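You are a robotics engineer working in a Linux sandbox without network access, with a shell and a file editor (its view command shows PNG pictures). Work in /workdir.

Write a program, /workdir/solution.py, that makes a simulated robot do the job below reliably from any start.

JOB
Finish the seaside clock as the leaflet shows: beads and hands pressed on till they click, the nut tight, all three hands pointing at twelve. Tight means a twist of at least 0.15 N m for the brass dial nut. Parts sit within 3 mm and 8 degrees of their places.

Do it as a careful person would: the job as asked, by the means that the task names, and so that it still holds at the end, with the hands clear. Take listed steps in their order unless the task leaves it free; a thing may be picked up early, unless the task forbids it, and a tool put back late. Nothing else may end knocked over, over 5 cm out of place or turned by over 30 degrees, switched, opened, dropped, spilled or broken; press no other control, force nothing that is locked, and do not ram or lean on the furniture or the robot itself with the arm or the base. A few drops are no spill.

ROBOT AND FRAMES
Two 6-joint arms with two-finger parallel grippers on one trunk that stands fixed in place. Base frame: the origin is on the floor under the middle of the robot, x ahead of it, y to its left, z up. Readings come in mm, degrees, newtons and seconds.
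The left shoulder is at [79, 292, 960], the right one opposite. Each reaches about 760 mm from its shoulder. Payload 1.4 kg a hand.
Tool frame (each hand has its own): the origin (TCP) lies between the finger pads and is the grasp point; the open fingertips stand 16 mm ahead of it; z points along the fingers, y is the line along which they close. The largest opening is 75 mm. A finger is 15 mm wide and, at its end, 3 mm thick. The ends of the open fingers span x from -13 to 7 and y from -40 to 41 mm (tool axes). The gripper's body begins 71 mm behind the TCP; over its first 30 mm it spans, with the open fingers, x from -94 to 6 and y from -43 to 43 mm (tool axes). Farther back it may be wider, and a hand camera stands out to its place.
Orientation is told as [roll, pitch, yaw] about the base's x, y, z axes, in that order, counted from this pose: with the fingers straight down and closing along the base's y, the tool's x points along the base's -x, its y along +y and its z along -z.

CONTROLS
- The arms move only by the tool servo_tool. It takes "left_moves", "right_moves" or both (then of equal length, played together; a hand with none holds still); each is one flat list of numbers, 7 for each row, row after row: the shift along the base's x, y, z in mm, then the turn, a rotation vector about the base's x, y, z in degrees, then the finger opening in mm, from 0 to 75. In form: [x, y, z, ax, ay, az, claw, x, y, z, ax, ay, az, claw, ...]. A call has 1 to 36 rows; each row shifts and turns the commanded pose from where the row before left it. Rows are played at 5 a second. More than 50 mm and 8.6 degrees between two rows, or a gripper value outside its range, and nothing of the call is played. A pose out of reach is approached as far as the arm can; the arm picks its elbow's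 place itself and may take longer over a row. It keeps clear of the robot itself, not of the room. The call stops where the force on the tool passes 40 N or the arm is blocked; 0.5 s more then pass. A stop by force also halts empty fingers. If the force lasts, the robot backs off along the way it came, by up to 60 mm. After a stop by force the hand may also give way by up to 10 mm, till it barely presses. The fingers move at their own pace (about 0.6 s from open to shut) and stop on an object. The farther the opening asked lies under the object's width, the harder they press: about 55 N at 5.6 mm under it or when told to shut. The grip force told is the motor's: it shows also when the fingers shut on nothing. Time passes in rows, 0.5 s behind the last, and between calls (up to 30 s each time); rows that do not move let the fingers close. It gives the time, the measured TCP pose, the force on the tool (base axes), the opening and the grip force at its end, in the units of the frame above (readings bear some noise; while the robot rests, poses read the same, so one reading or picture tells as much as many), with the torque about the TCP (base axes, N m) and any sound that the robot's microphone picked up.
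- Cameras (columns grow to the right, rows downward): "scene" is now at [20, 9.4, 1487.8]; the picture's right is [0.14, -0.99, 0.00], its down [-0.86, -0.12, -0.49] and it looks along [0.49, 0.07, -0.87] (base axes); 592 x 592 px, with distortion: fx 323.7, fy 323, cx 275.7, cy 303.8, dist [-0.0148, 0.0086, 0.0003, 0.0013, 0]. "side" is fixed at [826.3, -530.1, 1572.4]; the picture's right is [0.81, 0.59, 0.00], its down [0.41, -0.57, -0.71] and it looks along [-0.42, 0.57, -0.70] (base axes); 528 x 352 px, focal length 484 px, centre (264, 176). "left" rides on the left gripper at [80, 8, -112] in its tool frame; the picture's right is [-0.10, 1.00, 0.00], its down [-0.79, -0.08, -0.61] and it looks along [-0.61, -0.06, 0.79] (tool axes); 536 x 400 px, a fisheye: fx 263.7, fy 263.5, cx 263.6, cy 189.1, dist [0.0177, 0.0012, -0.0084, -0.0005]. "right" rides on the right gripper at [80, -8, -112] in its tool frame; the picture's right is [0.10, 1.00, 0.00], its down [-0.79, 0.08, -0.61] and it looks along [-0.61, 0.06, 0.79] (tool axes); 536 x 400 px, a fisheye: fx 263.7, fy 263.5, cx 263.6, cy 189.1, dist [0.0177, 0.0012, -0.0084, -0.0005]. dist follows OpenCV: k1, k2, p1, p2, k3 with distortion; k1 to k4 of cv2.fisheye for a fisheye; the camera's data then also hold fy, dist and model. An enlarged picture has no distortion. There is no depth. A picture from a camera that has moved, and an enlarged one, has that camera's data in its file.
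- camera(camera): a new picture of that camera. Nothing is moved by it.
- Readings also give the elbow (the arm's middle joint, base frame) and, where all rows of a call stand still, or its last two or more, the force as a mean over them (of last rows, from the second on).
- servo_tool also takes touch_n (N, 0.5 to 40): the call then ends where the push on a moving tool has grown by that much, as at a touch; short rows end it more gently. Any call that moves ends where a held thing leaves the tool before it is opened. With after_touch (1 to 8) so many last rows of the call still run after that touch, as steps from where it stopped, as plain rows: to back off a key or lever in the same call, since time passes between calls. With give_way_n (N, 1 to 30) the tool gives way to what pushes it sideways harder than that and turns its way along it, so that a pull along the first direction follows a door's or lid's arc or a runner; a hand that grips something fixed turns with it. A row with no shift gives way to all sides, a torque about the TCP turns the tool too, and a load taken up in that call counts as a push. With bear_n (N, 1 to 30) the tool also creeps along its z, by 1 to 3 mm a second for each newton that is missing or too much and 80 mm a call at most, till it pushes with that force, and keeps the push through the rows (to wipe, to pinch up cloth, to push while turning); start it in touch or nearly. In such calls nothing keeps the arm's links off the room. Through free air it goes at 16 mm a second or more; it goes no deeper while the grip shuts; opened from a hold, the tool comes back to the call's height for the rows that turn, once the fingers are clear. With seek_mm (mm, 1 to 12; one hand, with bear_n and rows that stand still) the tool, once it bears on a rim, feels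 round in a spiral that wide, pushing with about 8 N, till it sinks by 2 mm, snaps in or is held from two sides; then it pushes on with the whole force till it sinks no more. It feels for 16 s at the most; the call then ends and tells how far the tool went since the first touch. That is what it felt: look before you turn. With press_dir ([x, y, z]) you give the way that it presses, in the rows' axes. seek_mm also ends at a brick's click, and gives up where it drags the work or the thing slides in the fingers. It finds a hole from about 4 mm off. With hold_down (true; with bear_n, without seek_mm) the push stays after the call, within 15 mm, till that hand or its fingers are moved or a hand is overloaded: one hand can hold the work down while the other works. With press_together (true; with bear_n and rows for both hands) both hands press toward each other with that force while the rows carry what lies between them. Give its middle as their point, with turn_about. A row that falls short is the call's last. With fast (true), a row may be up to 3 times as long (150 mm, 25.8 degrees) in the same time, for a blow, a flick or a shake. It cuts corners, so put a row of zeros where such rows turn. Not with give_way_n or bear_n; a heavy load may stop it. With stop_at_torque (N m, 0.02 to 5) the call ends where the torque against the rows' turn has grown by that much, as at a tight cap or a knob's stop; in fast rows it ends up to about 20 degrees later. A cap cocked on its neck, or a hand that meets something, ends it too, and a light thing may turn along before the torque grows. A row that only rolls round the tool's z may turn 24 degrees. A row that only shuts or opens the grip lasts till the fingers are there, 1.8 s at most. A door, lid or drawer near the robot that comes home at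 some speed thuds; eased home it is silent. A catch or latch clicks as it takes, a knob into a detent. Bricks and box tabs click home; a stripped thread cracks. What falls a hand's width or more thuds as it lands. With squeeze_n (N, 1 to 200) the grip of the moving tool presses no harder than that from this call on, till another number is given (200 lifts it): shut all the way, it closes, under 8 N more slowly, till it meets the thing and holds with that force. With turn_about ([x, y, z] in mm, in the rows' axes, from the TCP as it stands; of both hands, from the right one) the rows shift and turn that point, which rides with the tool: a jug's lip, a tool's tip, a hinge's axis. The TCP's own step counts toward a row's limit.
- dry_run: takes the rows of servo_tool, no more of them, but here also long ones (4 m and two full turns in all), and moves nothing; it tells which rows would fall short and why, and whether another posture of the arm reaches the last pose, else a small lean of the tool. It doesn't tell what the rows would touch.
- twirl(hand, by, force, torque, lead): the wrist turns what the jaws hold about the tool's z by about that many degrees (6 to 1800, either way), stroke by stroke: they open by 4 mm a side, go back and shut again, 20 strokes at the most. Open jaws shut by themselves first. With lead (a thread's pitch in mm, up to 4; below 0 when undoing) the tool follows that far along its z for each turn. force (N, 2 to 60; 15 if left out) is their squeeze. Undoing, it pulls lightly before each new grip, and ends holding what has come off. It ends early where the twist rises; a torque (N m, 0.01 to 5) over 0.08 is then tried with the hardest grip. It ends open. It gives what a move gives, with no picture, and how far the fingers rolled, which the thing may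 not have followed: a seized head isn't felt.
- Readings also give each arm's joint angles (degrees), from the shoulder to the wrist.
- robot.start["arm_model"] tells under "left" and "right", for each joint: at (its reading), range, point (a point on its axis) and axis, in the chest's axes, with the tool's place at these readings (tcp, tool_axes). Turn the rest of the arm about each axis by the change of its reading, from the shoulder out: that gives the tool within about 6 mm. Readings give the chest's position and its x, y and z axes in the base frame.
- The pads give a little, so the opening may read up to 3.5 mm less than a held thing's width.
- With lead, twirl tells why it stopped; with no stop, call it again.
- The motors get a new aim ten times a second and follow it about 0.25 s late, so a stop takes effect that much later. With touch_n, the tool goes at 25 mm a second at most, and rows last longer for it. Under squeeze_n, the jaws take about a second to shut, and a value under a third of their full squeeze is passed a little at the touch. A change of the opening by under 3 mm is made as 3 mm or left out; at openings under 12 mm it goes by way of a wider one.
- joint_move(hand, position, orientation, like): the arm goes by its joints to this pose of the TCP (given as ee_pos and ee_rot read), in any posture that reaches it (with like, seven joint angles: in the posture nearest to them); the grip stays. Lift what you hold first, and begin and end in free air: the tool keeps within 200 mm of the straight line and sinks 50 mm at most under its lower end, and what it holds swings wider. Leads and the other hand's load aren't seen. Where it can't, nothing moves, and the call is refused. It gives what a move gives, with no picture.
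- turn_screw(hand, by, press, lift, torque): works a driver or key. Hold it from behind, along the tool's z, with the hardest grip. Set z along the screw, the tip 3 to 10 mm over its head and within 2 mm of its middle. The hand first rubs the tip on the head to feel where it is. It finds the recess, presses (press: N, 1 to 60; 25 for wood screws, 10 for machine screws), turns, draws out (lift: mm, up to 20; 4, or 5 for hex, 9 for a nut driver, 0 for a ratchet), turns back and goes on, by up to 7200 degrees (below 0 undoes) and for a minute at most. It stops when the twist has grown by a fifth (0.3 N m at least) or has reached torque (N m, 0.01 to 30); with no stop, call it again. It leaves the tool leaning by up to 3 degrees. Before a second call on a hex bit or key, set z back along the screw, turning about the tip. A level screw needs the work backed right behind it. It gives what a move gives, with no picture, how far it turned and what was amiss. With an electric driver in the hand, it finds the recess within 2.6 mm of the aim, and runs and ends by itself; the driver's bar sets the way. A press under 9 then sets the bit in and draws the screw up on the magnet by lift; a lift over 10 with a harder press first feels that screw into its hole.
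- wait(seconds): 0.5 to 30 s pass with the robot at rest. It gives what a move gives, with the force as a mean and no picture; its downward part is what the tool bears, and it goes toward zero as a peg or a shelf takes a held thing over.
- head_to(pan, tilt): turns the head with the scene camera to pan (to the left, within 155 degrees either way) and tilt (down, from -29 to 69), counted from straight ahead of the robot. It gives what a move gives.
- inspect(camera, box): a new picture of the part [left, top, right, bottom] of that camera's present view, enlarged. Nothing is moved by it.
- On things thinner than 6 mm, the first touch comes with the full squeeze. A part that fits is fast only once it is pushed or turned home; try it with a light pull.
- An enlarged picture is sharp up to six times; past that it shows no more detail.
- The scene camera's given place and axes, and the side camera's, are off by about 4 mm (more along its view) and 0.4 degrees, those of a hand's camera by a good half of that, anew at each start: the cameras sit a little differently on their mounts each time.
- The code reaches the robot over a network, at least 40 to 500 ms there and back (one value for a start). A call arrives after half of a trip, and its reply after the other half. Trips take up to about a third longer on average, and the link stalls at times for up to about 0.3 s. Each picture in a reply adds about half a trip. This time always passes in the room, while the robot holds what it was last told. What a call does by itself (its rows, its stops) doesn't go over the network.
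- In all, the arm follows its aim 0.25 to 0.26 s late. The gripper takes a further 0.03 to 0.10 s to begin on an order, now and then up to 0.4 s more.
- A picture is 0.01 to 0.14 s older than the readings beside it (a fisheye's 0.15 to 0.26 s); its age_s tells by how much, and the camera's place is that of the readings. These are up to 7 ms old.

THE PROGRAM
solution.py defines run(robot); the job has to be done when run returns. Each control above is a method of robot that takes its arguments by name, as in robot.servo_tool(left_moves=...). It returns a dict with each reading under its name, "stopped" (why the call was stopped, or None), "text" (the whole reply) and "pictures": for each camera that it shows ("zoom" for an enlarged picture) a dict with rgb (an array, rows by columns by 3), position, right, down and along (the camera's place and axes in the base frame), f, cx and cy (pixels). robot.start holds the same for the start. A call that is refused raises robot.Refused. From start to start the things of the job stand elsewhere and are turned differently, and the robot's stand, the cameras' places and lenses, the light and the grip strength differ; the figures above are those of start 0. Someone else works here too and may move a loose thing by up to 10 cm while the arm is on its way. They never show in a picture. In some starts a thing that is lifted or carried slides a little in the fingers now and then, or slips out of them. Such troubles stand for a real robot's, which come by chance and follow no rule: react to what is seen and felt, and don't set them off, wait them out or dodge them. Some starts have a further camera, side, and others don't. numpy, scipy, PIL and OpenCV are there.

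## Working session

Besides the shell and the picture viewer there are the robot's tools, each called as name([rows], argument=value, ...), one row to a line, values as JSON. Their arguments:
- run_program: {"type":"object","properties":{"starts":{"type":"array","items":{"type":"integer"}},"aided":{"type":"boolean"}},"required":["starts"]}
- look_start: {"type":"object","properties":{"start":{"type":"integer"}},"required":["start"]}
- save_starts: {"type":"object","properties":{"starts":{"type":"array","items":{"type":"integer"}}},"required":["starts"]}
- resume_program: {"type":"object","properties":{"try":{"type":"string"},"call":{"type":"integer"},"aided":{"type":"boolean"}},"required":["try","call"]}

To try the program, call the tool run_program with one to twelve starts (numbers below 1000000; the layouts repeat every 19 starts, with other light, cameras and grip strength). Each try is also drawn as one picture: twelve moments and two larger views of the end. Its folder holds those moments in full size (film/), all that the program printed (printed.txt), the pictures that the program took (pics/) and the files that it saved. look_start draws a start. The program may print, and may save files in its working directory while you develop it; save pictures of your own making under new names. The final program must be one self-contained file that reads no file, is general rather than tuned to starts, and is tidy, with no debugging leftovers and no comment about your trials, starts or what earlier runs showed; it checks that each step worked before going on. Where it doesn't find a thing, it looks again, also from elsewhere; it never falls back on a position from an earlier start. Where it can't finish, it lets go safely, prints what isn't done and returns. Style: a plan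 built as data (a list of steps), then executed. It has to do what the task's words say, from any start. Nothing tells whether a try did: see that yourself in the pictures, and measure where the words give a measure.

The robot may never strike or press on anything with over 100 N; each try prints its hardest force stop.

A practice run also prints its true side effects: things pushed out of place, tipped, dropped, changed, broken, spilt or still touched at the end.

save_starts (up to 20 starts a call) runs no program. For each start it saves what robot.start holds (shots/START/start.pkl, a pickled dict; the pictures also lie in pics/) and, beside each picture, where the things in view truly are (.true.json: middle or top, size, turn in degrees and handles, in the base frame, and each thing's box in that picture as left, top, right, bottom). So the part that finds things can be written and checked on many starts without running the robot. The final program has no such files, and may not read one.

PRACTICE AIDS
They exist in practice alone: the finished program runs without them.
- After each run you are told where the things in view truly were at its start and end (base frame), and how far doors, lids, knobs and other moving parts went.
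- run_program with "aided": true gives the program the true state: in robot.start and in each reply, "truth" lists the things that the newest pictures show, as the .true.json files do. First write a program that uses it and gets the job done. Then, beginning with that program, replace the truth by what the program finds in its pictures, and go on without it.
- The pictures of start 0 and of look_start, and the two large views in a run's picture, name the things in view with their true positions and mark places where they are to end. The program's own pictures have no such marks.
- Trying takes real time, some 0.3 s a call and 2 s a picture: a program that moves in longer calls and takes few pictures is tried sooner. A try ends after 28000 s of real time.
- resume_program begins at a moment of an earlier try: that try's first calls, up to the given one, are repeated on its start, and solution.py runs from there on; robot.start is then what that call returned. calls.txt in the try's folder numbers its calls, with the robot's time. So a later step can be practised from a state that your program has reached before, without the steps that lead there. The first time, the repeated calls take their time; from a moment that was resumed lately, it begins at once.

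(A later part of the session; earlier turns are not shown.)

```bash
cd /workdir && cat src/g_plan.py src/f_bench.py
```

```text
# ------------------------------------------------------------------ grasps

Way = namedtuple("Way", "cost arm grip goal")
NO_WAY = Way(np.inf, None, None, None)
TILTS = range(-36, 45, 4)
FINGER_ROOM = 12.0


def cheapest(ways):
    return min(ways, key=lambda way: way.cost, default=NO_WAY)


def as_held(part, tool):
    return part._replace(T=inverse(tool) @ part.T)


def behind(part, pull):
    return middle_of(part) - (part.kind.shape.radius + 5) * unit(pull)


class Grip(namedtuple("Grip", "heading tilt pinch", defaults=[None])):
    """How the fingers meet a part. In a tight place they pinch it with their corners, from deep (0) to barely (1)."""

    @property
    def axes(self):
        return attitude(self.heading, self.tilt)

    @property
    def point(self):
        """The point of the fingers' ends that goes beside the part's middle."""
        return np.array([np.clip(1 + self.tilt / 7.5, -3, 5) if self.pinch is None else -4, 0, 16])

    def is_full(self, part):
        return self.pinch is None and lies_flat(part)

    def width(self, part):
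        return np.ptp(apply(part.T, part.kind.shape.hub.hull) @ self.axes[:, 1])

    def on(self, part):
        """The tool's pose on a part."""
        shape, axes, point = part.kind.shape.hub, self.axes, self.point
        by_faces = abs(axes[:, 1] @ part.T[:3, 2]) > 0.7
        highest = shape.radius / 2 if by_faces else abs(part.T[2, 2]) * shape.height / 2 - 2.3
        over_blade = not part.kind.shape.round and abs(axes[:, 1] @ part.T[:3, 0]) > 0.8
        tips = np.interp(max(self.pinch or 0, 0.7 * over_blade), [0, 1], [-0.45 * shape.drop(part.T[:3, :3]), highest])
        return pinned(middle_of(part) + UP * (tips - ((FINGER_END - point) @ axes[2]).min()), point, axes)


class Rake(namedtuple("Rake", "heading tilt pull floor")):
    """How the tips of the shut fingers come down on the floor behind a part, to draw it along by the given pull."""

    @property
    def point(self):
        return FINGER_END[np.argmin(FINGER_END[:-1] @ attitude(0, self.tilt)[2])] * [min(abs(self.tilt) / 8, 1), 1, 1]

    def on(self, part):
        spot = np.r_[behind(part, self.pull)[:2], self.floor + 3]
        return pinned(spot, self.point, attitude(self.heading, self.tilt))


@lru_cache
def tool_outline(width):
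    """Points on the tool, both open and shut on this width, and the room that each of them needs."""
    fingers = [point for z in (15.3, 13, 10, 6, 0, -8, -16, -27, -45, -71) for side in (-1, 1)
               for opening in (width, width + FINGER_ROOM) for point in finger_cut(z, side, opening, 4)]
    body = [(x, y, z) for x in (-94, -44, 6) for y in (-80, 0, 80) for z in (-75, -110)]
    camera = np.vstack([circle(8), circle(8)[:, [0, 2, 1]]]) * 22 + [80, 0, -112]
    wrist = np.vstack([circle(6) * 40 + [-44, 0, z] for z in (-170, -250)])
    points = np.vstack([fingers, body, camera, wrist])
    return points, np.interp(points[:, 2], [-71, 5], [6.0, 0.5])


def strain(arm, bench, T, width, target=None):
    """What speaks against a tool pose; infinite where it is out of reach or the tool would touch something."""
    if joints_for(arm.hand, T)[1] < -15:
        return np.inf
    cost = ((tool_tilt(T) - 12) / 20) ** 2
    for goal in (aloft(T), T):
        q, spare = arm.joints_to(goal, 1)
        room = min((q - JOINT_LOW).min(), (JOINT_HIGH - q).min())
        if spare < 3 or room < 3:
            return np.inf
        cost += (16 / spare) ** 2 + (5 / room) ** 2 + (q[5] / 90) ** 2 + (q[4] / 40) ** 2
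    points, needs = tool_outline(round(width))
    gap = np.min([bench.clearance(apply(T, points), apply(T, [0, 0, 16]) if target is None else target),
                  clearance(bench.base, apply(T, points)),
                  clearance(ROBOT_BASE, apply(forward(arm.hand, q), points))] / needs)
    cost += sum(30 * np.exp(-np.sum((difference(T, old) / [20, 20, 60, 8, 8, 8]) ** 2)) for old in arm.failed_poses)
    return cost + 3 / gap ** 2 if gap > 1 else np.inf


def headings_for(arm, point, step=15):
    return radial(arm.hand, point)[0] + step * np.arange(-(105 // step), 105 // step + 1)


def grip_headings(arm, part, tilt):
    """The headings in which the fingers can close on a part, each with what speaks against it."""
    if not part.kind.shape.round:
        offsets = [offset for offset in (0, -5, 5, -10, 10, -20, 20, -32, 32, -45, 45)
                   if abs(offset) <= max(20 + tilt, 20) and abs(part.T[2, 1]) < 0.25]
        return [(heading_of(part.T[:3, 0]) + side + offset, min((offset / 4) ** 2, 6 + abs(offset) / 9) + side / 180)
                for side in (0, 180) for offset in offsets + [70, 90, 110] * (lean_of(part) < FLAT)]
    if lies_flat(part):
        return [(heading, 0.0) for heading in headings_for(arm, middle_of(part))]
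    sides = (0, 180, 90, 270) if abs(lean_of(part) - 90) < FLAT else (0, 180)
    return [(heading_of(part.T[:3, 2]) + side + offset, (offset / 6) ** 2)
            for side in sides for offset in (-20, -10, 0, 10, 20)]


def ways_to_take(arm, bench, part, pinch=None):
    """The grips in which an arm can take a part; of those that hold it alike, only the best."""
    ways = []
    for tilt in TILTS:
        grips = [(Grip(heading, tilt, pinch), cost) for heading, cost in grip_headings(arm, part, tilt)]
        found = [Way(cost + strain(arm, bench, grip.on(part), grip.width(part)), arm, grip, None)
                 for grip, cost in grips]
        ways += [cheapest(found)] if part.kind.shape.round and lies_flat(part) else found
    return [way for way in ways if way.cost < np.inf]


def way_to_reach(arms, bench, part):
    """The best grip on a part that is in its place on the dial."""
    way = cheapest(way for arm in arms for way in ways_to_take(arm, bench, part))
    if way.cost == np.inf:
        raise Trouble(f"the place of the {part.kind.name} is out of reach")
    return way


def way_to_seat(arm, bench, load, step):
    """The best way to put a held part on its post; the goal is the part's pose in the dial's frame.

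    A blade has to show between the fingers, for a hand cannot be turned once it has clicked.
    """
    seat = bench.dial.T @ step.pose
    spins = [0.0] if abs(load.T[1, 0]) < 0.3 else []
    if load.kind.shape.round:
        spins = headings_for(arm, seat[:3, 3]) - tool_heading(arm.hand, seat @ inverse(load.T))
    ways = []
    for spin in spins:
        goal = step.pose @ pose([0, 0, 0], turn([0, 0, spin]))
        T = shifted(bench.dial.T @ goal @ inverse(load.T), 3 * UP)
        ways.append(Way(strain(arm, bench, T, 2 * load.kind.shape.radius), arm, None, goal))
    return cheapest(ways)


def awkwardness(part):
    """What speaks against letting go of a part as it is held. A hand set on the tip of its blade tips over."""
    lean = lean_of(part)
    halfway = 32 + (lean - 90) ** 2 / 20 if part.kind.shape.round else np.interp(lean, [60, 82, 90], [15, 35, 99])
    return min((lean / 8) ** 2, halfway, 60 + ((180 - lean) / 8) ** 2)


def resting(load, axes, spot):
    """The tool's pose with these axes at which its load, or else the fingers, just reach down to a spot."""
    T = pinned(spot, middle_of(load), axes)
    lowest = min(apply(T @ load.T, load.kind.shape.hull)[:, 2].min(), apply(T, FINGER_END)[:, 2].min() - 1.5)
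    return shifted(T, UP * (spot[2] - lowest))


def rest_tilts(load):
    """The tilts of the tool at which a held part can be let go, each after what speaks against it; best first."""
    tilts = TILTS if load.kind.shape.round else range(-60, 65, 4)
    return sorted((awkwardness(load._replace(T=pose(UP, attitude(0, tilt)) @ load.T)), tilt) for tilt in tilts)


def way_to_rest(arm, bench, load, taker):
    """How and at which free spot an arm had best put its load down for the taker."""
    def bother(spot):
        return (sum(((radial(one.hand, spot)[1] - 330) / 60) ** 2 for one in (arm, taker))
                + (max(340 - spot[0], 0) / 40) ** 2 + level_distance(spot, arm.tool[:3, 3]) / 200)

    def hindrance(T):
        """A blade needs room too, and had best point as it will on the dial."""
        if shape.round:
            return 0.0
        room = bench.room(np.linspace(*apply(T, shape.blade[[0, -1]]), 8), bench.dial.centre).min()
        return (wrap(heading_of(T[:, 0]) - bench.dial.heading) / 50) ** 2 + (25 / max(room, 1)) ** 4

    shape, spots, best = load.kind.shape, [], NO_WAY
    for spot in sorted(bench.free_spots(shape.radius + (18 if shape.round else 30)), key=bother):
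        if len(spots) < 6 and all(level_distance(spot, other) > 40 for other in spots):
            spots.append(spot)
    for (cost, tilt), spot in itertools.product(rest_tilts(load), spots):
        cost += bother(spot)
        for heading in headings_for(arm, spot, 21) if cost < best.cost else ():
            T = resting(load, attitude(heading, tilt), spot)
            total = cost + hindrance(T @ load.T) + strain(arm, bench, T, 2 * shape.radius)
            best = cheapest([best, Way(total, arm, Grip(heading, tilt), spot)])
    return best


def way_to_fetch(arms, bench, part, step, relay_cost):
    """How to take a part, and the arm that is to have it next. A way with no goal means: lay it down better first."""
    ideal = way_to_reach(arms, bench, part._replace(T=bench.dial.T @ step.pose))
    for pinch in (None, 0, 0.5, 1):
        takes = sorted((way for arm in arms for way in ways_to_take(arm, bench, part, pinch)), key=lambda way: way.cost)
        if takes:
            break
    if not takes:
        return NO_WAY, None
    direct = NO_WAY
    for take in takes if lean_of(part) < FLAT and pinch is None else ():
        if take.cost + ideal.cost < direct.cost:
            seating = way_to_seat(take.arm, bench, as_held(part, take.grip.on(part)), step)
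            direct = cheapest([direct, take._replace(cost=take.cost + seating.cost, goal=seating.goal)])
    if direct.cost < takes[0].cost + ideal.cost + relay_cost:
        return direct, direct.arm
    way = cheapest(take._replace(cost=take.cost + rest_tilts(as_held(part, take.grip.on(part)))[0][0])
                   for take in takes)
    return way, ideal.arm if lean_of(part) < FLAT else way.arm


def way_to_drag(arms, bench, part):
    """How to draw a part into the open, so that it comes to lie flat."""
    def promise(pull):
        return bench.room(middle + np.outer([0.15, 0.4, 0.8], pull), middle).mean() + 0.4 * pull @ downhill

    middle, downhill, ways = middle_of(part), part.T[:3, 2] * np.sign(part.T[2, 2] - 0.2), []
    for rank, pull in enumerate(sorted(32 * circle(18), key=promise, reverse=True)[:5]):
        for arm, side, tilt in itertools.product(arms, (60, 90, 120, 180, 240, 270, 300), TILTS):
            rake = Rake(heading_of(pull) + side, tilt, pull, bench.ground(behind(part, pull)))
            cost = rank + 2 * level(side)[0] ** 2 + strain(arm, bench, rake.on(part), 0, middle)
            ways.append(Way(cost, arm, rake, None))
    return cheapest(ways)


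def widest_stroke(arms, bench, part):
    """The grip from which a seated part can be turned farthest clockwise; the goal is that angle."""
    ways = []
    for arm, tilt in itertools.product(arms, range(0, 41, 5)):
        outward, half = radial(arm.hand, middle_of(part))[0], 0
        while half < 80 and all(strain(arm, bench, Grip(outward + side * (half + 10), tilt).on(part),
                                       2 * part.kind.shape.radius) < 4.5 for side in (-1, 1)):
            half += 10
        if half:
            ways.append(Way(tilt - half, arm, Grip(outward + half, tilt), 2 * half))
    if not ways:
        raise Trouble(f"the {part.kind.name} is out of reach")
    return cheapest(ways)


# -------------------------------------------------------------------- plan

Post = namedtuple("Post", "name foot ledges")
ARBOR = Post("the arbor", np.zeros(3), (30.8, 27.3, 21.0, 14.0))
PINS = {hour: Post(f"the pin at {hour}", pin_foot(hour), (PIN_HEIGHT,)) for hour in range(1, 13)}
POSTS = (ARBOR, *PINS.values())


class Step(namedtuple("Step", "kind post seat fastening")):
    """A part goes over a post till its underside is at the height of its seat, and is then made fast."""

    @property
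    def pose(self):
        return pose(self.post.foot + UP * self.seat)

    def gap(self, part):
        """How far a part is above the seat."""
        return part.T[2, 3] - DIAL_Z - self.seat

    def __str__(self):
        return f"the {self.kind.name} on {self.post.name}"


PLAN = [
    Step(RED, PINS[12], 0.0, "click"),
    *(Step(YELLOW, PINS[hour], 0.0, "click") for hour in (3, 6, 9)),
    *(Step(PINK, PINS[hour], 0.0, "click") for hour in (1, 5, 7, 11)),
    *(Step(WHITE, PINS[hour], 0.0, "click") for hour in (2, 4, 8, 10)),
    Step(COLLAR, ARBOR, 0.0, None),
    Step(NUT, ARBOR, 10.5, "screw"),
    Step(HOUR, ARBOR, 15.0, "click"),
    Step(MINUTE, ARBOR, 21.3, "click"),
    Step(SECOND, ARBOR, 27.5, "click"),
]


# ------------------------------------------------------------------- bench

def block(x0, x1, y0, y1, top):
    return (x0 + x1) / 2, (y0 + y1) / 2, (x1 - x0) / 2, (y1 - y0) / 2, 0.0, top


def disc(centre, radius, top):
    return centre[0], centre[1], 0.0, 0.0, radius, top


def beside(solids, points):
    """Level distance of each point from each block or disc; below zero inside it."""
    over = np.abs(np.asarray(points)[..., None, :2] - solids[:, :2]) - solids[:, 2:4]
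    return np.linalg.norm(np.maximum(over, 0), axis=-1) + np.minimum(over.max(-1), 0) - solids[:, 4]


def clearance(solids, points):
    """How far points are from the nearest solid, which is taken to be a little wider than it is."""
    return np.hypot(np.maximum(beside(solids, points) - 2, 0), np.maximum(points[:, 2:] - solids[:, 5], 0)).min(1)


# The work place, in the frame of the dial as it first stands: table, board, the collar's stand and the hands' rails.
SURFACES = np.array([block(-225, 160, -595, 595, 740), block(-175, 125, -340, 340, 751), disc((-106, 272), 10, 758)]
                    + [block(-24, 62, y - 4.5, y + 4.5, 759) for y in (166, 231, 296)])
# The leaflet, the shelf and the wall.
FURNITURE = np.array([block(165, 400, -200, 200, 1050), block(-900, 900, -900, -600, 1500),
                      block(-900, 900, 640, 900, 1500)])
ROBOT_BASE = np.array([block(-300, 165, -420, 420, 862)] + [disc(foot, 58, 1020) for foot in SHOULDER.values()])


class Bench:
    """What stands and lies round the dial. The scene camera's error shifts it all against the robot's base."""

    def __init__(self, dial, shift):
        self.dial, self.frame = dial, shifted(dial.T, -DIAL_Z * UP)
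        self.base = ROBOT_BASE + [*shift[:2], 0, 0, 0, 0]
        self.loose, self.fitted, self.empty_spots = [], [], []
        self.update()

    def local(self, points):
        return apply(inverse(self.frame), points)

    def fitted_parts(self):
        return [part._replace(T=self.dial.T @ part.T) for part in self.fitted]

    def update(self):
        """Gather the solids anew."""
        self.surfaces = np.vstack([SURFACES, disc(self.local(self.dial.centre), DIAL_RADIUS, DIAL_Z)])
        things = [disc(self.local(apply(self.dial.T, post.foot)), 3, DIAL_Z + post.ledges[0]) for post in POSTS]
        for part in self.loose + self.fitted_parts():
            shape, T = part.kind.shape, inverse(self.frame) @ part.T
            things.append(disc(apply(T, shape.middle), shape.radius, apply(T, shape.hub.hull)[:, 2].max()))
        self.things = np.array(things)

    def ground(self, point):
        """The height of the surface under a point."""
        return self.surfaces[beside(self.surfaces, self.local(point)) < 4, 5].max(initial=SURFACES[0, 5])

    def rested(self, part, eye):
        """A sighted part, moved along the line of sight onto the likeliest surface, and levelled if it lies flat."""
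        shape, axes, middle = part.kind.shape, part.T[:3, :3], middle_of(part)
        if lies_flat(part):
            axes = swing(axes[:, 2], UP * np.sign(axes[2, 2])) @ axes
        drop, choices = shape.hub.drop(axes), []
        for top in {self.ground(point) for point in [middle, *(middle + 14 * circle(8))]}:
            T = at_height(pinned(middle, shape.middle, axes), shape.middle, eye, top + drop)
            outside = beside(self.surfaces, self.local(apply(T, shape.middle)))
            astray = max(outside[self.surfaces[:, 5] == top].min(), -outside[self.surfaces[:, 5] > top].min(initial=0))
            choices.append((abs(top + drop - middle[2]) + max(astray - 2, 0) * lies_flat(part), T))
        return part._replace(T=min(choices, key=lambda choice: choice[0])[1])

    def _others(self, target):
        return self.things[level_distance(self.things[:, :3], self.local(target)) > 7]

    def clearance(self, points, target):
        """How far points are from everything but the things at the target."""
        return clearance(np.vstack([self.surfaces, FURNITURE, self._others(target)]), self.local(points))

    def past_base(self, point, eye):
        """Whether a line of sight keeps well clear of the robot's base."""
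        return clearance(self.base, np.linspace(point, eye, 80)).min() > 5

    def in_sight(self, point, eye):
        """Whether neither the robot's base nor an edge hides a part at this point."""
        line = self.local(np.linspace(point, eye, 80)[5:])
        return self.past_base(point, eye) and clearance(self.surfaces, line).min() > 0

    def room(self, points, target):
        """Level distance of points from the nearest edge or thing, but for the things at the target."""
        return np.abs(beside(np.vstack([self.surfaces, self._others(target)]), self.local(points))).min(-1)

    def free_spots(self, room):
        """Places on the board or table with so much level, free room round them."""
        spots = apply(self.frame, level_grid(np.arange(-140, 111, 25), np.arange(-475, 476, 25), 0).reshape(-1, 3))
        spots = [np.r_[spot[:2], self.ground(spot)] for spot in spots[self.room(spots, self.dial.centre) > room]]
        return [spot for spot in spots if spot[2] < DIAL_Z]

    def note(self, parts, eye, sure=False):
        """Take in sighted parts; sure sightings replace what was thought to lie there."""
        def credible(part):
            misses = sum(level_distance(middle_of(part), spot) < 10 for spot in self.empty_spots)
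            on_table = beside(SURFACES[:1], self.local(middle_of(part)))[0] < 0
            return on_table and (sure or misses < (3 if part.score > SURE else 1))

        parts = [self.rested(part, eye) for part in sorted(parts, key=lambda part: -part.score) if credible(part)]
        ranked = parts + self.loose if sure else sorted(parts + self.loose, key=lambda part: -part.score)
        self.loose = [part for part in distinct(ranked)
                      if all(level_distance(middle_of(part), middle_of(other)) > other.kind.shape.radius + 3
                             for other in self.fitted_parts())]
        self.update()

    def forget(self, part):
        self.loose = [other for other in self.loose if level_distance(middle_of(other), middle_of(part)) > 6]
        self.update()

    def dismiss(self, part):
        """Forget a part, and pay no heed to what seems to lie there till it is seen from close by."""
        self.empty_spots.append(middle_of(part))
        self.forget(part)
```

```bash
cd /workdir && cat src/d_parts.py src/e_arm.py
```

```text
# ------------------------------------------------------------------- parts

Kind = namedtuple("Kind", "name shape colour flower")
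Part = namedtuple("Part", "kind T score")

BEAD = Shape(8.92, 8.6, 3.0, through=False, seam=5.3, dome=2.4)
RED = Kind("red bead", BEAD, (195, 48, 48), (225, 220, 210))
YELLOW = Kind("yellow bead", BEAD, (215, 180, 45), (215, 110, 42))
PINK = Kind("pink bead", BEAD, (215, 125, 165), (110, 60, 150))
WHITE = Kind("white bead", BEAD, (220, 218, 214), (75, 110, 200))
COLLAR = Kind("collar", Shape(16.9, 6.0, 4.7), (220, 218, 214), None)
NUT = Kind("nut", Shape(12.03, 8.0, 4.3), (175, 138, 60), None)
HOUR = Kind("hour hand", Shape(7.33, 5.8, 3.5, blade=[(7, 3.1), (32, 4.45), (46.3, 0.5)]), (52, 51, 53), None)
MINUTE = Kind("minute hand", Shape(6.87, 5.8, 2.5, blade=[(7, 2.35), (45, 3.35), (66, 0.5)]), (52, 51, 53), None)
SECOND = Kind("second hand", Shape(6.48, 6.9, 1.7, through=False, seam=3.9, chamfer=0.9,
                                   blade=[(6, 0.9), (46, 1.3), (67.5, 0.5)]), (185, 42, 42), None)
KINDS = (RED, YELLOW, PINK, WHITE, COLLAR, NUT, HOUR, MINUTE, SECOND)

LEANING = [turn(level(heading) * lean) for lean, headings in (
    (25, range(0, 360, 45)), (52, range(0, 360, 24)), (90, range(0, 180, 18))) for heading in headings]
WARMTH = unit([1, 0, -1])
SURE, LIKELY, SHOWS = 0.55, 0.33, 0.22
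FLAT = 12.0


def middle_of(part):
    return apply(part.T, part.kind.shape.middle)


def lean_of(part):
    return angle_between(part.T[:3, 2], UP)


def lies_flat(part):
    return not FLAT < lean_of(part) < 180 - FLAT


def alike(part, other):
    """Whether two parts lie the same way."""
    axes = (2,) if part.kind.shape.round else (0, 2)
    return lies_flat(part) == lies_flat(other) and all(angle_between(part.T[:3, k], other.T[:3, k]) < 20 for k in axes)


def likeness(rgb, colour, light):
    """How well pixels agree with a colour, in light, shade or sheen: from 0 to 1."""
    logs, own = np.log(rgb + 4.0), np.log(np.array(colour) + 4.0)
    hues, hue = logs - logs.mean(-1, keepdims=True), own - own.mean()
    rest = hues - np.clip(hues @ hue / (hue @ hue), 0.55, 1.3)[..., None] * hue
    rest -= np.clip(rest @ WARMTH, -0.05, 0.1)[..., None] * WARMTH
    alike = np.exp(-0.5 * np.sum(rest ** 2, -1) / 0.17 ** 2)
    shade = (rgb.max(-1) / light) / (max(colour) / 200.0)
    return np.where(rgb.min(-1) > 245, 0.6, alike * (shade > 0.3) * np.where(shade < 2.6, 1.0, 0.4))


def colour_score(view, kind, T):
    light, scores = np.percentile(view.rgb[::8, ::8].max(-1), 70), []
    face_up = kind.flower and (view.eye - T[:3, 3]) @ T[:3, 2] > 0
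    colours = kind.colour, kind.colour, kind.flower if face_up else kind.colour
    for points, colour in zip(kind.shape.marks(T, view.eye), colours):
        if len(points):
            scores.append(likeness(view.sample(points[None])[0], colour, light).mean())
    return float(np.mean(scores))


def at_height(T, local, eye, z):
    """T, moved along the line of sight till its local point has this height."""
    point = apply(T, local)
    return shifted(T, (point - eye) * (z - point[2]) / (point[2] - eye[2]))


def nearest_along_sight(T, eye, guess, doubt):
    """T, moved along the line of sight to where it strays least from a guess."""
    ray = unit(T[:3, 3] - eye)
    miss, along = np.array([T[:3, 3] - guess[:3, 3], ray]) / np.diag(doubt)[:3]
    return shifted(T, -ray * (miss @ along) / (along @ along))


class Finder:
    """Tells which parts an enlarged picture shows, and how they lie on the ground under them."""

    def __init__(self, view, point, ground, density=3, expected_axis=UP):
        self.view, self.point, self.ground, self.expected_axis = view, point, ground, expected_axis
        self.edges = Edges(view, point, density)

    def _rest(self, shape, T):
        for _ in range(2):
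            hull = apply(T, shape.hull)
            foot = hull[hull[:, 2] < hull[:, 2].min() + 2.5].mean(0)
            T = at_height(T, shape.middle, self.view.eye, self.ground(foot) + shape.drop(T[:3, :3]))
        return T

    def _spun(self, shape, T):
        """A hub's pose, turned to where a strip in the colour of its face stands out from the ground on both sides."""
        def tones(points):
            return np.sqrt(self.view.sample(points) + 8.0)

        ways, x = circle(360)[:, None], np.linspace(shape.radius + 3, 40, 16)[:, None]
        line = ways * x + UP * shape.BLADE_Z
        aside = np.cross(UP, ways) * (np.interp(x, *shape.blade.T[:2]) + 1.8)
        strip, left, right = (tones(apply(T, line + side * aside)) for side in (0, 1, -1))
        face = np.median(tones(np.vstack(shape.marks(T, self.view.eye))[None]), 1)
        contrast = np.sqrt(np.maximum(np.sum((left - strip) * (right - strip), -1), 0))
        score = contrast * self.view.inside(self.view.project(apply(T, line))) / (
            contrast + 2 + np.linalg.norm(strip - face, axis=-1))
        return T @ pose([0, 0, 0], turn([0, 0, np.argmax(ndimage.gaussian_filter1d(score.sum(1), 2, mode="wrap"))]))

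    def _plausibility(self, shape, T):
        """A blade's tip rests on the ground, and a blind hole shows on the underside only."""
        if shape.round:
            return 1.0
        tip = apply(T, shape.blade[-1])
        rise = tip[2] - shape.BLADE_Z - apply(T, shape.hub.hull)[:, 2].min()
        rise = min(abs(rise), abs(rise + self.ground(T[:3, 3]) - self.ground(tip)))
        if shape.through:
            return np.interp(rise, [2, 4.5], [1.0, 0.6]) * (0.8 if self.expected_axis @ T[:3, 2] < -0.5 else 1.0)
        from_above = (self.view.eye - T[:3, 3]) @ T[:3, 2] > 0
        spots = apply(T, np.stack([0.4 * circle(6), 3.5 * circle(6)]) + UP * shape.height * from_above)
        middle, round_it = self.view.sample(spots).max(-1).mean(1)
        return np.interp(rise, [10, 30], [1.0, 0.6]) * (0.7 if from_above == (middle < 0.7 * round_it) else 1.0)

    def _readings(self, shape, T, kinds):
        """Every way to take a round outline: as each kind, either way up."""
        for S in (T, shape.flipped(T)):
            if shape.reversible and S[2, 2] < 0:
                continue
            S = self._rest(shape.hub, S)
            if max(colour_score(self.view, kind, S) for kind in kinds) < 0.25:
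                continue
            S = self.edges.refine(shape, S if shape.round else self._spun(shape, S), np.diag([3, 3, 3, 8, 8, 8]),
                                  (1.0, 0.7, 0.5, 0.35))
            if shape.reversible and S[2, 2] < 0:
                S = shape.flipped(S)
            outline = self.edges.score(shape, S) * self._plausibility(shape, S)
            for kind in kinds:
                yield Part(kind, S, outline * min(1.0, 0.1 + colour_score(self.view, kind, S)))

    def recognise(self, point, kinds, reach, leaning=False, least=LIKELY):
        """The likeliest part within reach of a point, or None."""
        parts = []
        for shape in dict.fromkeys(kind.shape for kind in kinds):
            found = [self.edges.search(shape.hub, self._rest(shape.hub, pinned(point, shape.middle, axes)), reach)
                     for axes in [np.eye(3)] + LEANING * leaning]
            for score, T in found[:1] + sorted(found[1:], key=lambda entry: -entry[0])[:3]:
                if score > 0.2:
                    parts += self._readings(shape, T, [kind for kind in kinds if kind.shape is shape])
        return max((part for part in parts if part.score > least), key=lambda part: part.score, default=None)

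    def _blobs(self, radius):
        """Spots that differ from what is round them, each with the kinds whose colour it has."""
        span = np.arange(-radius - 25, radius + 25.1)
        grid = level_grid(self.point[0] + span, self.point[1] + span, self.point[2])
        rgb = self.view.sample(grid)
        light = np.percentile(rgb.max(-1), 70)
        odd = np.abs(blur(rgb, 0.8) - cv2.medianBlur(rgb, 61)).max(-1) / light
        mass = blur(np.minimum(odd, 0.2), 4)
        peaks = (mass == ndimage.maximum_filter(mass, 15)) & (mass > 0.05)
        for i, j in np.argwhere(peaks & self.view.inside(self.view.project(grid), 8)):
            near = np.s_[max(i - 12, 0):i + 13, max(j - 12, 0):j + 13]
            pixels = rgb[near][odd[near] > 0.04]
            yield grid[i, j], [kind for kind in KINDS if likeness(pixels, kind.colour, light).sum() > 25]

    def everything(self, radius, leaning=()):
        """All parts in the picture; those of the given kinds also where they do not lie flat."""
        parts = []
        for point, kinds in self._blobs(radius):
            if any(part.score > SURE and level_distance(middle_of(part), point) < part.kind.shape.radius + 5
                   for part in parts):
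                continue
            flat, odd = self.recognise(point, kinds, 13), [kind for kind in kinds if kind in leaning]
            tipped = self.recognise(point, odd, 9, True) if flat is None or flat.score < SURE else None
            parts += [part for part in (flat, tipped) if part]
        return parts


def distinct(parts):
    """Of parts that lie in one place, the first."""
    kept = []
    for part in parts:
        if all(level_distance(middle_of(part), middle_of(other))
               > 0.7 * (part.kind.shape.radius + other.kind.shape.radius) for other in kept):
            kept.append(part)
    return kept

# ------------------------------------------------------------------- arms

TIP_CORNER = np.array([6.3, 1.5, 15.3])
FINGER_END = np.array([[7, 0, 14.5], [6.5, 0, 15.6], [5.5, 0, 16], [-4, 0, 16], [-5.5, 0, 15.3], [-35, 0, -10]])
# Cuts through a finger: z, x of its back and its thickness.
FINGER_CUTS = np.array([[-71, -90, 35], [-27, -52, 15], [-12, -36, 8], [15.3, -5, 3]])
TRAVEL_Z = 835.0


def finger_cut(z, side, opening, count=2):
    """Points on the inner and outer face of a finger, in the tool's frame."""
    back, thickness = (np.interp(z, FINGER_CUTS[:, 0], column) for column in FINGER_CUTS.T[1:])
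    return [(x, side * (opening / 2 + y), z) for x in np.linspace(back, 6.5, count) for y in (0, thickness)]


def tool_heading(hand, T):
    """The heading of a tool pose, counted so that it does not jump within the wrist's range."""
    outward = radial(hand, T[:3, 3])[0]
    return outward + wrap(heading_of(T[:3, 1]) - 90 - outward)


def tool_tilt(axes):
    return float(np.degrees(np.arcsin(-axes[2, 0])))


def aloft(T):
    """A tool pose, raised to the height of travel; near the robot's base also moved away from that."""
    return shifted(T, (UP + [np.interp(T[0, 3], [230, 290], [0.6, 0]), 0, 0]) * max(TRAVEL_Z - T[2, 3], 0))


def jacobian(hand, q, point):
    """mm and degrees that a tool point moves for each degree of each joint."""
    frames = chain(hand, q)
    at = apply(frames[-1], point)
    axes = [F[:3, :3] @ a for F, a in zip(frames, JOINT_AXES)]
    return np.array([np.r_[np.radians(np.cross(a, at - F[:3, 3])), a] for a, F in zip(axes, frames)]).T


class Link:
    """The robot, its newest readings and what it has heard."""

    def __init__(self, robot):
        self.robot, self.readings, self.heard = robot, robot.start, ""
        self.lenses = {name: View(p) for name, p in robot.start["pictures"].items()}

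    def call(self, control, **arguments):
        try:
            reply = getattr(self.robot, control)(**arguments)
        except self.robot.Refused as refusal:
            raise Stopped(f"{control} was refused: {refusal}") from refusal
        self.heard += reply.get("heard") or ""
        if control == "servo_tool":
            self.readings = reply
        return reply

    def wide(self, camera):
        return View(self.call("camera", camera=camera)["pictures"][camera])

    def enlarge(self, camera, T, point, radius):
        """An enlarged picture of a ball round a point, from a camera whose pose is T."""
        lens = self.lenses[camera]
        h, w = lens.rgb.shape[:2]
        half = np.clip(lens.f[0] * np.arctan(radius / np.linalg.norm(point - T[:3, 3])), 30, 135)
        u, v = np.clip(lens.project(point, T), half, [w - half, h - half])
        box = [int(u - half), int(v - half), int(u + half), int(v + half)]
        return View(self.call("inspect", camera=camera, box=box)["pictures"]["zoom"])


class Arm:
    """One arm: where it truly is, learnt from pictures of the dial, and how to get it somewhere."""

    PLAY = np.array([0.2, 0.03, 0.0, 0.0, 0.05, 0.05])
    STICTION = np.array([0.18, 0.7, 0.3, 0.18, 0.25, 0.25])
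    JITTER = np.array([0.1, 0.12, 0.14, 0.15, 0.1, 0.1])
    STIFFNESS = np.array([80.0, 80.0, 80.0, 10.0, 10.0, 10.0])
    # joint offsets, shift of the foot, shift and turn of the hand, sag of the shoulder
    SPREAD = np.array([2.0] * 6 + [10.0, 10.0, 4.0] + [2.0] * 3 + [0.3] * 3 + [0.5])
    # doubt about a pose sighted on the dial, before and after that may have been nudged
    SIGHTED = np.array([0.7, 0.7, 0.7, 0.15, 0.15, 0.15])
    WITH_DRIFT = np.array([3.0, 3.0, 0.7, 0.15, 0.15, 0.7])

    def __init__(self, link, hand):
        self.link, self.hand = link, hand
        self.q = joints_for(hand, self._read())[0]
        self.links, self.lead, self.stiction = self.q.copy(), np.zeros(6), self.STICTION.copy()
        self.mount = inverse(self._read()) @ link.lenses[hand].T
        self.claw = min(self.opening, 75.0)
        self.errors, self.sightings, self.last_miss = np.zeros(len(self.SPREAD)), [], None
        self.sag, self.failed_poses = np.zeros(6), []

    def reading(self, name):
        return self.link.readings[f"{self.hand}_{name}"]

    def _read(self):
        R = Rotation.from_euler("xyz", self.reading("ee_rot"), degrees=True).as_matrix()
        return pose(self.reading("ee_pos"), R @ TOOL_DOWN)

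    def _model(self, q, errors):
        sag = np.array([0, errors[15] * np.sin(np.radians(q[1])), 0, 0, 0, 0])
        T = forward(self.hand, q + errors[:6] + sag) @ pose(errors[9:12], turn(errors[12:15]))
        return shifted(T, errors[6:9])

    def tool_at(self, q):
        T = self._model(q, self.errors)
        if self.last_miss is None:
            return T
        where, miss = self.last_miss
        return stepped(T, miss * np.exp(-np.sum((T[:3, 3] - where) ** 2) / 150.0 ** 2))

    @property
    def tool(self):
        return self.tool_at(self.links)

    @property
    def camera(self):
        return self.tool @ self.mount

    @property
    def opening(self):
        return self.reading("grip_width")

    def joints_to(self, goal, rounds=4):
        """The joint readings at which the tool truly has this pose, and the spare length of the arm."""
        aim = goal
        for _ in range(rounds):
            q = joints_for(self.hand, aim)[0]
            aim = (goal @ inverse(self.tool_at(q))) @ forward(self.hand, q)
        return joints_for(self.hand, aim)

    def learn(self, T, doubt):
        """Take in a true pose of the tool."""
        def misfit(errors):
            rows = [difference(seen, self._model(q, errors)) / scale for q, seen, scale in self.sightings]
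            return np.concatenate(rows + [errors / self.SPREAD])

        if all(np.abs(self.links - q).max() > 8 for q, _, _ in self.sightings):
            self.sightings.append((self.links.copy(), T, doubt))
            self.errors = least_squares(misfit, self.errors, loss="soft_l1", x_scale=self.SPREAD, max_nfev=6).x
        self.last_miss = T[:3, 3], difference(T, self._model(self.links, self.errors))

    def correct(self, shift):
        """Take in that the tool is by so much beside where it was thought to be."""
        T = shifted(self.tool, shift)
        self.last_miss = T[:3, 3], difference(T, self._model(self.links, self.errors))

    def look(self, point, radius):
        view = self.link.enlarge(self.hand, self.camera, point, radius)
        view.T = self.camera
        for side in (-1, 1):
            cuts = [view.project(finger_cut(z, side, self.opening), self.mount) for z in FINGER_CUTS[:, 0]]
            view.blinds += [np.vstack(pair) for pair in zip(cuts, cuts[1:])]
        return view

    def sight(self, dial, settled=True):
        """Find the hand's true pose from the dial's print; once the arm is known, a wide miss is the dial's move."""
        camera = dial.locate(self.look(dial.centre, DIAL_RADIUS + 15))
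        if camera is None:
            return False
        on_dial = inverse(dial.T) @ camera @ inverse(self.mount)
        told = self._model(self.links, self.errors) @ inverse(on_dial)
        drift = difference(told, dial.T)
        if settled and (np.hypot(*drift[:2]) > 8 or abs(drift[5]) > 2):
            dial.T = stepped(dial.T, drift * [1, 1, 0, 0, 0, 1])
        self.learn(dial.T @ on_dial, self.WITH_DRIFT if settled else self.SIGHTED)
        return True

    def _tip_ray(self, view, side, opening):
        """The line of sight, in the tool's frame, that grazes a fingertip."""
        Z, Y = np.meshgrid(np.arange(28, -4, -0.1), side * (opening / 2 + np.arange(-9, 14, 0.1)), indexing="ij")
        grid = np.stack([np.full(Z.shape, TIP_CORNER[0]), Y, Z], -1)
        shade = blur(view.sample(grid, T=self.mount).max(-1), 1.5)
        limit = (np.percentile(shade[-40:], 15) + np.median(shade[:80])) / 2
        labels, _ = ndimage.label(ndimage.binary_opening(shade < limit, iterations=3))
        finger = labels == np.argmax(np.bincount(labels[-1], minlength=2)[1:]) + 1
        rows = np.flatnonzero(finger.any(1))
        if len(rows) < 20:
            return None
        return unit(grid[rows[0], int(round(np.flatnonzero(finger[rows[12]]).mean()))] - self.mount[:3, 3])

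    def measure_mount(self):
        """Find where the camera sits relative to the fingertips."""
        rays, tips = [], []
        for claw in (72, 20, 60, 35, 66, 46):
            opening = self.grip(claw, rows=3)
            view = self.look(apply(self.tool, [5, 0, 12]), opening / 2 + 16)
            for side in (-1, 1):
                ray = self._tip_ray(view, side, opening)
                if ray is not None:
                    rays.append(ray)
                    tips.append(TIP_CORNER * [1, side, 1] + [0, side * opening / 2, 0])
            if len(rays) >= 6:
                fit = least_squares(lambda eye: np.cross(rays, tips - eye).ravel(), self.mount[:3, 3],
                                    loss="cauchy", f_scale=0.2)
                if np.sum(np.linalg.norm(fit.fun.reshape(-1, 3), axis=1) < 0.3) >= 5:
                    self.mount[:3, 3] = fit.x
                    return
        raise Trouble(f"the {self.hand} camera does not show the fingertips")

    # Motion. The command leads the motors by their stiction or load, and the motors lead the links by their play.

    def follow(self):
        """Take in the newest readings; gives how far the motors went."""
        q = joints_for(self.hand, self._read())[0]
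        moved, self.q = q - self.q, q
        self.links = np.clip(self.links, q - self.PLAY, q + self.PLAY)
        return moved

    def _send(self, legs, speed, rest=1, **options):
        """Change the joints' command leg by leg; the last leg is a straight line of the tool."""
        command, steps = self.q + self.lead, []
        for leg in legs:
            first, command = forward(self.hand, command), command + leg
            whole = difference(forward(self.hand, command), first)
            count = int(np.ceil(max(np.linalg.norm(whole[:3]) / speed, np.linalg.norm(whole[3:]) / 6.0, 1e-3)))
            steps += [whole / count] * count
        steps += [np.zeros(6)] * rest
        self.lead = self.lead + np.sum(legs, 0)
        for k in range(0, len(steps), 36):
            rows = [float(x) for step in steps[k:k + 36] for x in (*step, self.claw)]
            reply = self.link.call("servo_tool", **{f"{self.hand}_moves": rows}, **options)
            self.lead = self.lead - self.follow()
            stop = reply["stopped"] or next((key for key in reply if "out of reach" in key), None)
            if stop:
                self.lead = np.zeros(6)
                if "left the tool" in stop:
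                    raise Trouble(f"the part slipped from the {self.hand} hand")
                raise Stopped(f"the {self.hand} arm was stopped: {stop}")

    def drive(self, change, speed=30.0, touching=False, **options):
        """Turn the links by so much, and keep the other joints still."""
        way = np.sign(change)
        play = way * self.PLAY - (self.q - self.links)
        way_of_motor = np.where(way == 0, np.sign(play) * (np.abs(play) > 0.12), way)
        take_up = play * (way_of_motor != 0) + way_of_motor * self.stiction - self.lead
        reversed_ = way_of_motor * self.lead < -0.3 * self.stiction
        self._send([take_up + change] if np.abs(change).max() < 3 else [take_up, change], speed, **options)
        if touching:
            return
        excess = (self.lead - way_of_motor * self.stiction) * (way_of_motor != 0)
        if np.abs(change).max() > 5:
            self.lead = np.clip(self.lead - excess, -self.stiction, self.stiction)
        else:
            wider = np.clip(self.stiction + 0.25 * way_of_motor * excess * reversed_,
                            0.5 * self.STICTION, 2.0 * self.STICTION)
            self.lead = self.lead - 0.6 * excess + way_of_motor * (wider - self.stiction)
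            self.stiction, self.sag = wider, self.sag + 0.6 * excess

    def move(self, goal, **options):
        change = self.joints_to(goal)[0] - self.links
        self.drive(np.where(np.abs(change) > 0.1, change, 0.0), **options)

    def load_lead(self, q, point, force):
        """How far the command has to lead the joints for a push straight down at a tool point."""
        return np.degrees(-np.degrees(jacobian(self.hand, q, point)[2]) / 1000 * force / self.STIFFNESS)

    def trace(self, poses, point=np.zeros(3), force=0.0, speed=30.0, **options):
        """Lead the tool through a row of poses in one go, pushing down at a tool point all the while."""
        links, command, legs = self.links, self.q + self.lead, []
        slack = command - links - self.load_lead(links, point, force)
        for T in poses:
            goal = self.joints_to(T)[0]
            slack = np.where(np.abs(goal - links) > 0.1, np.sign(goal - links) * (self.PLAY + self.stiction), slack)
            links = goal
            legs.append(links + slack + self.load_lead(links, point, force) - command)
            command = command + legs[-1]
        self._send(legs, speed, **options)
        if not force:
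            self.lead = np.clip(slack, -self.stiction, self.stiction)

    def _route(self, *goals, higher=0.0):
        """Poses that lead up, across and down through the goals and that the robot says it can follow, or None."""
        ends = [shifted(aloft(T), higher * UP) for T in (self.tool, goals[0])]
        across = [aloft(self.tool_at(q)) for q in np.linspace(*(self.joints_to(T)[0] for T in ends), 4)[1:-1]]
        for detour in (np.zeros(3), [30, 0, 10], [60, 0, 50]):
            route = [ends[0], *(shifted(T, detour) for T in across), ends[1], *goals]
            aims = [forward(self.hand, q) for q in [self.q + self.lead] + [self.joints_to(T)[0] for T in route]]
            rows = [float(x) for a, b in zip(aims, aims[1:]) for x in (*difference(b, a), self.claw)]
            if "fall short" not in self.link.call("dry_run", **{f"{self.hand}_moves": rows})["text"]:
                return route
        self.failed_poses.append(goals[-1])
        return None

    def can_travel(self, *goals):
        return self._route(*goals) is not None

    def travel(self, goal, higher=0.0):
        route = self._route(goal, higher=higher)
        if route is None:
            raise Trouble(f"the {self.hand} arm finds no way")
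        try:
            self.trace(route)
        except Stopped:
            self.failed_poses.append(goal)
            raise

    def sinking(self, point):
        """How a tool point moves for each mm that the shoulder alone lowers it, and the degrees that this takes."""
        way = jacobian(self.hand, self.links, point)[:3, 1]
        return way / -way[2], 1 / -way[2]

    def settle(self, goal, point, within=0.4, height=0.6, slant=-UP, tries=10):
        """Bring a tool point near its place in the goal pose, stirring as few joints as will do.

        Tells whether it got there. An arm that something holds up goes slack rather than push ever harder.
        """
        W = np.diag(1 / np.array([within, within, height, 1.5, 1.5, 1.5]))
        W[:2, 2] = slant[:2] / within
        sag = self.sag
        for attempt in range(tries + 1):
            now = self.tool
            miss = W @ np.r_[apply(goal, point) - apply(now, point), difference(goal, now)[3:]]
            if max(np.hypot(*miss[:2]), abs(miss[2]), np.linalg.norm(miss[3:])) < 1 + 0.05 * attempt:
                return True
            if np.any(np.abs(self.sag - sag) > 1 + self.STICTION):
                self.lead, self.sag = self.lead + self.sag - sag, sag
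                self.press(point, 0)
                return False
            if attempt == tries:
                return False
            J, best = W @ jacobian(self.hand, self.links, point), (np.inf,)
            for mask in range(1, 64):
                used = [j for j in range(6) if mask >> j & 1]
                change = np.zeros(6)
                change[used] = np.linalg.solve(J[:, used].T @ J[:, used] + 0.1 * np.eye(len(used)), J[:, used].T @ miss)
                doubt = (change != 0) * (self.JITTER + 0.1 * self.stiction + 0.5 * self.PLAY)
                cost = np.sum((miss - J @ change) ** 2) + np.sum((J * doubt) ** 2)
                if cost < best[0]:
                    best = cost, change
            self.drive(best[1], speed=10.0)

    def sink(self, point, depth):
        """Lower a tool point with the shoulder alone, onto whatever lies under it."""
        self.drive(np.eye(6)[1] * self.sinking(point)[1] * depth, speed=2.5, touching=True)

    def press(self, point, force, rest=2):
        """Push straight down at a tool point that already bears on something; no force lets the arm go slack."""
        lead = self.load_lead(self.links, point, force)
        lead += np.sign(lead) * self.stiction * (np.abs(lead) > 0.1)
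        self._send([lead - self.lead], 15.0, rest)

    def grip(self, opening, rows=1, **options):
        """Set the fingers; gives the opening that they reach."""
        self.claw = float(opening)
        self._send([], 1.0, rows, **options)
        return self.opening
```

```bash
cd /workdir && cat v.py && python3 v.py s=280 029_start22 30 32 33 47 49 50 68 70 138 && cat runs/029_start22/printed.txt | head
```

```text
from dev import *
import sys
ims=[]; size=330; cols=4
for a in sys.argv[1:]:
    if a.startswith('s='): size=int(a[2:]); cols=1400//size
    elif '_' in a: L=runlog(a)
    else:
        raw=a.endswith('r'); e=L[int(a.rstrip('r'))]; v=e['v']
        im=overlay(v,kind_of(e['kind']).shape,e['T']) if 'kind' in e and not raw else v.rgb.copy()
        if not raw:
            for o in v.blinds: cv2.polylines(im,[cv2.convexHull(np.rint(o).astype(np.int32))],True,(255,0,255),1)
        cv2.putText(im,a,(5,25),0,.8,(255,255,0),2); ims.append(im)
grid(ims,'pics/g.png',min(cols,len(ims)),size)
Stopped: the yellow bead cannot be got into a grip that fits.
CRASH r(r,b,*a,**k)
              ~~~~~^^^^^^^^^^^^
  File "solution.py", line 2088, in _call
    if NC[0]>CAP[0]: raise RuntimeError('cap')
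                     ^^^^^^^^^^^^^^^^^^^^^^^^^
RuntimeError: cap
```

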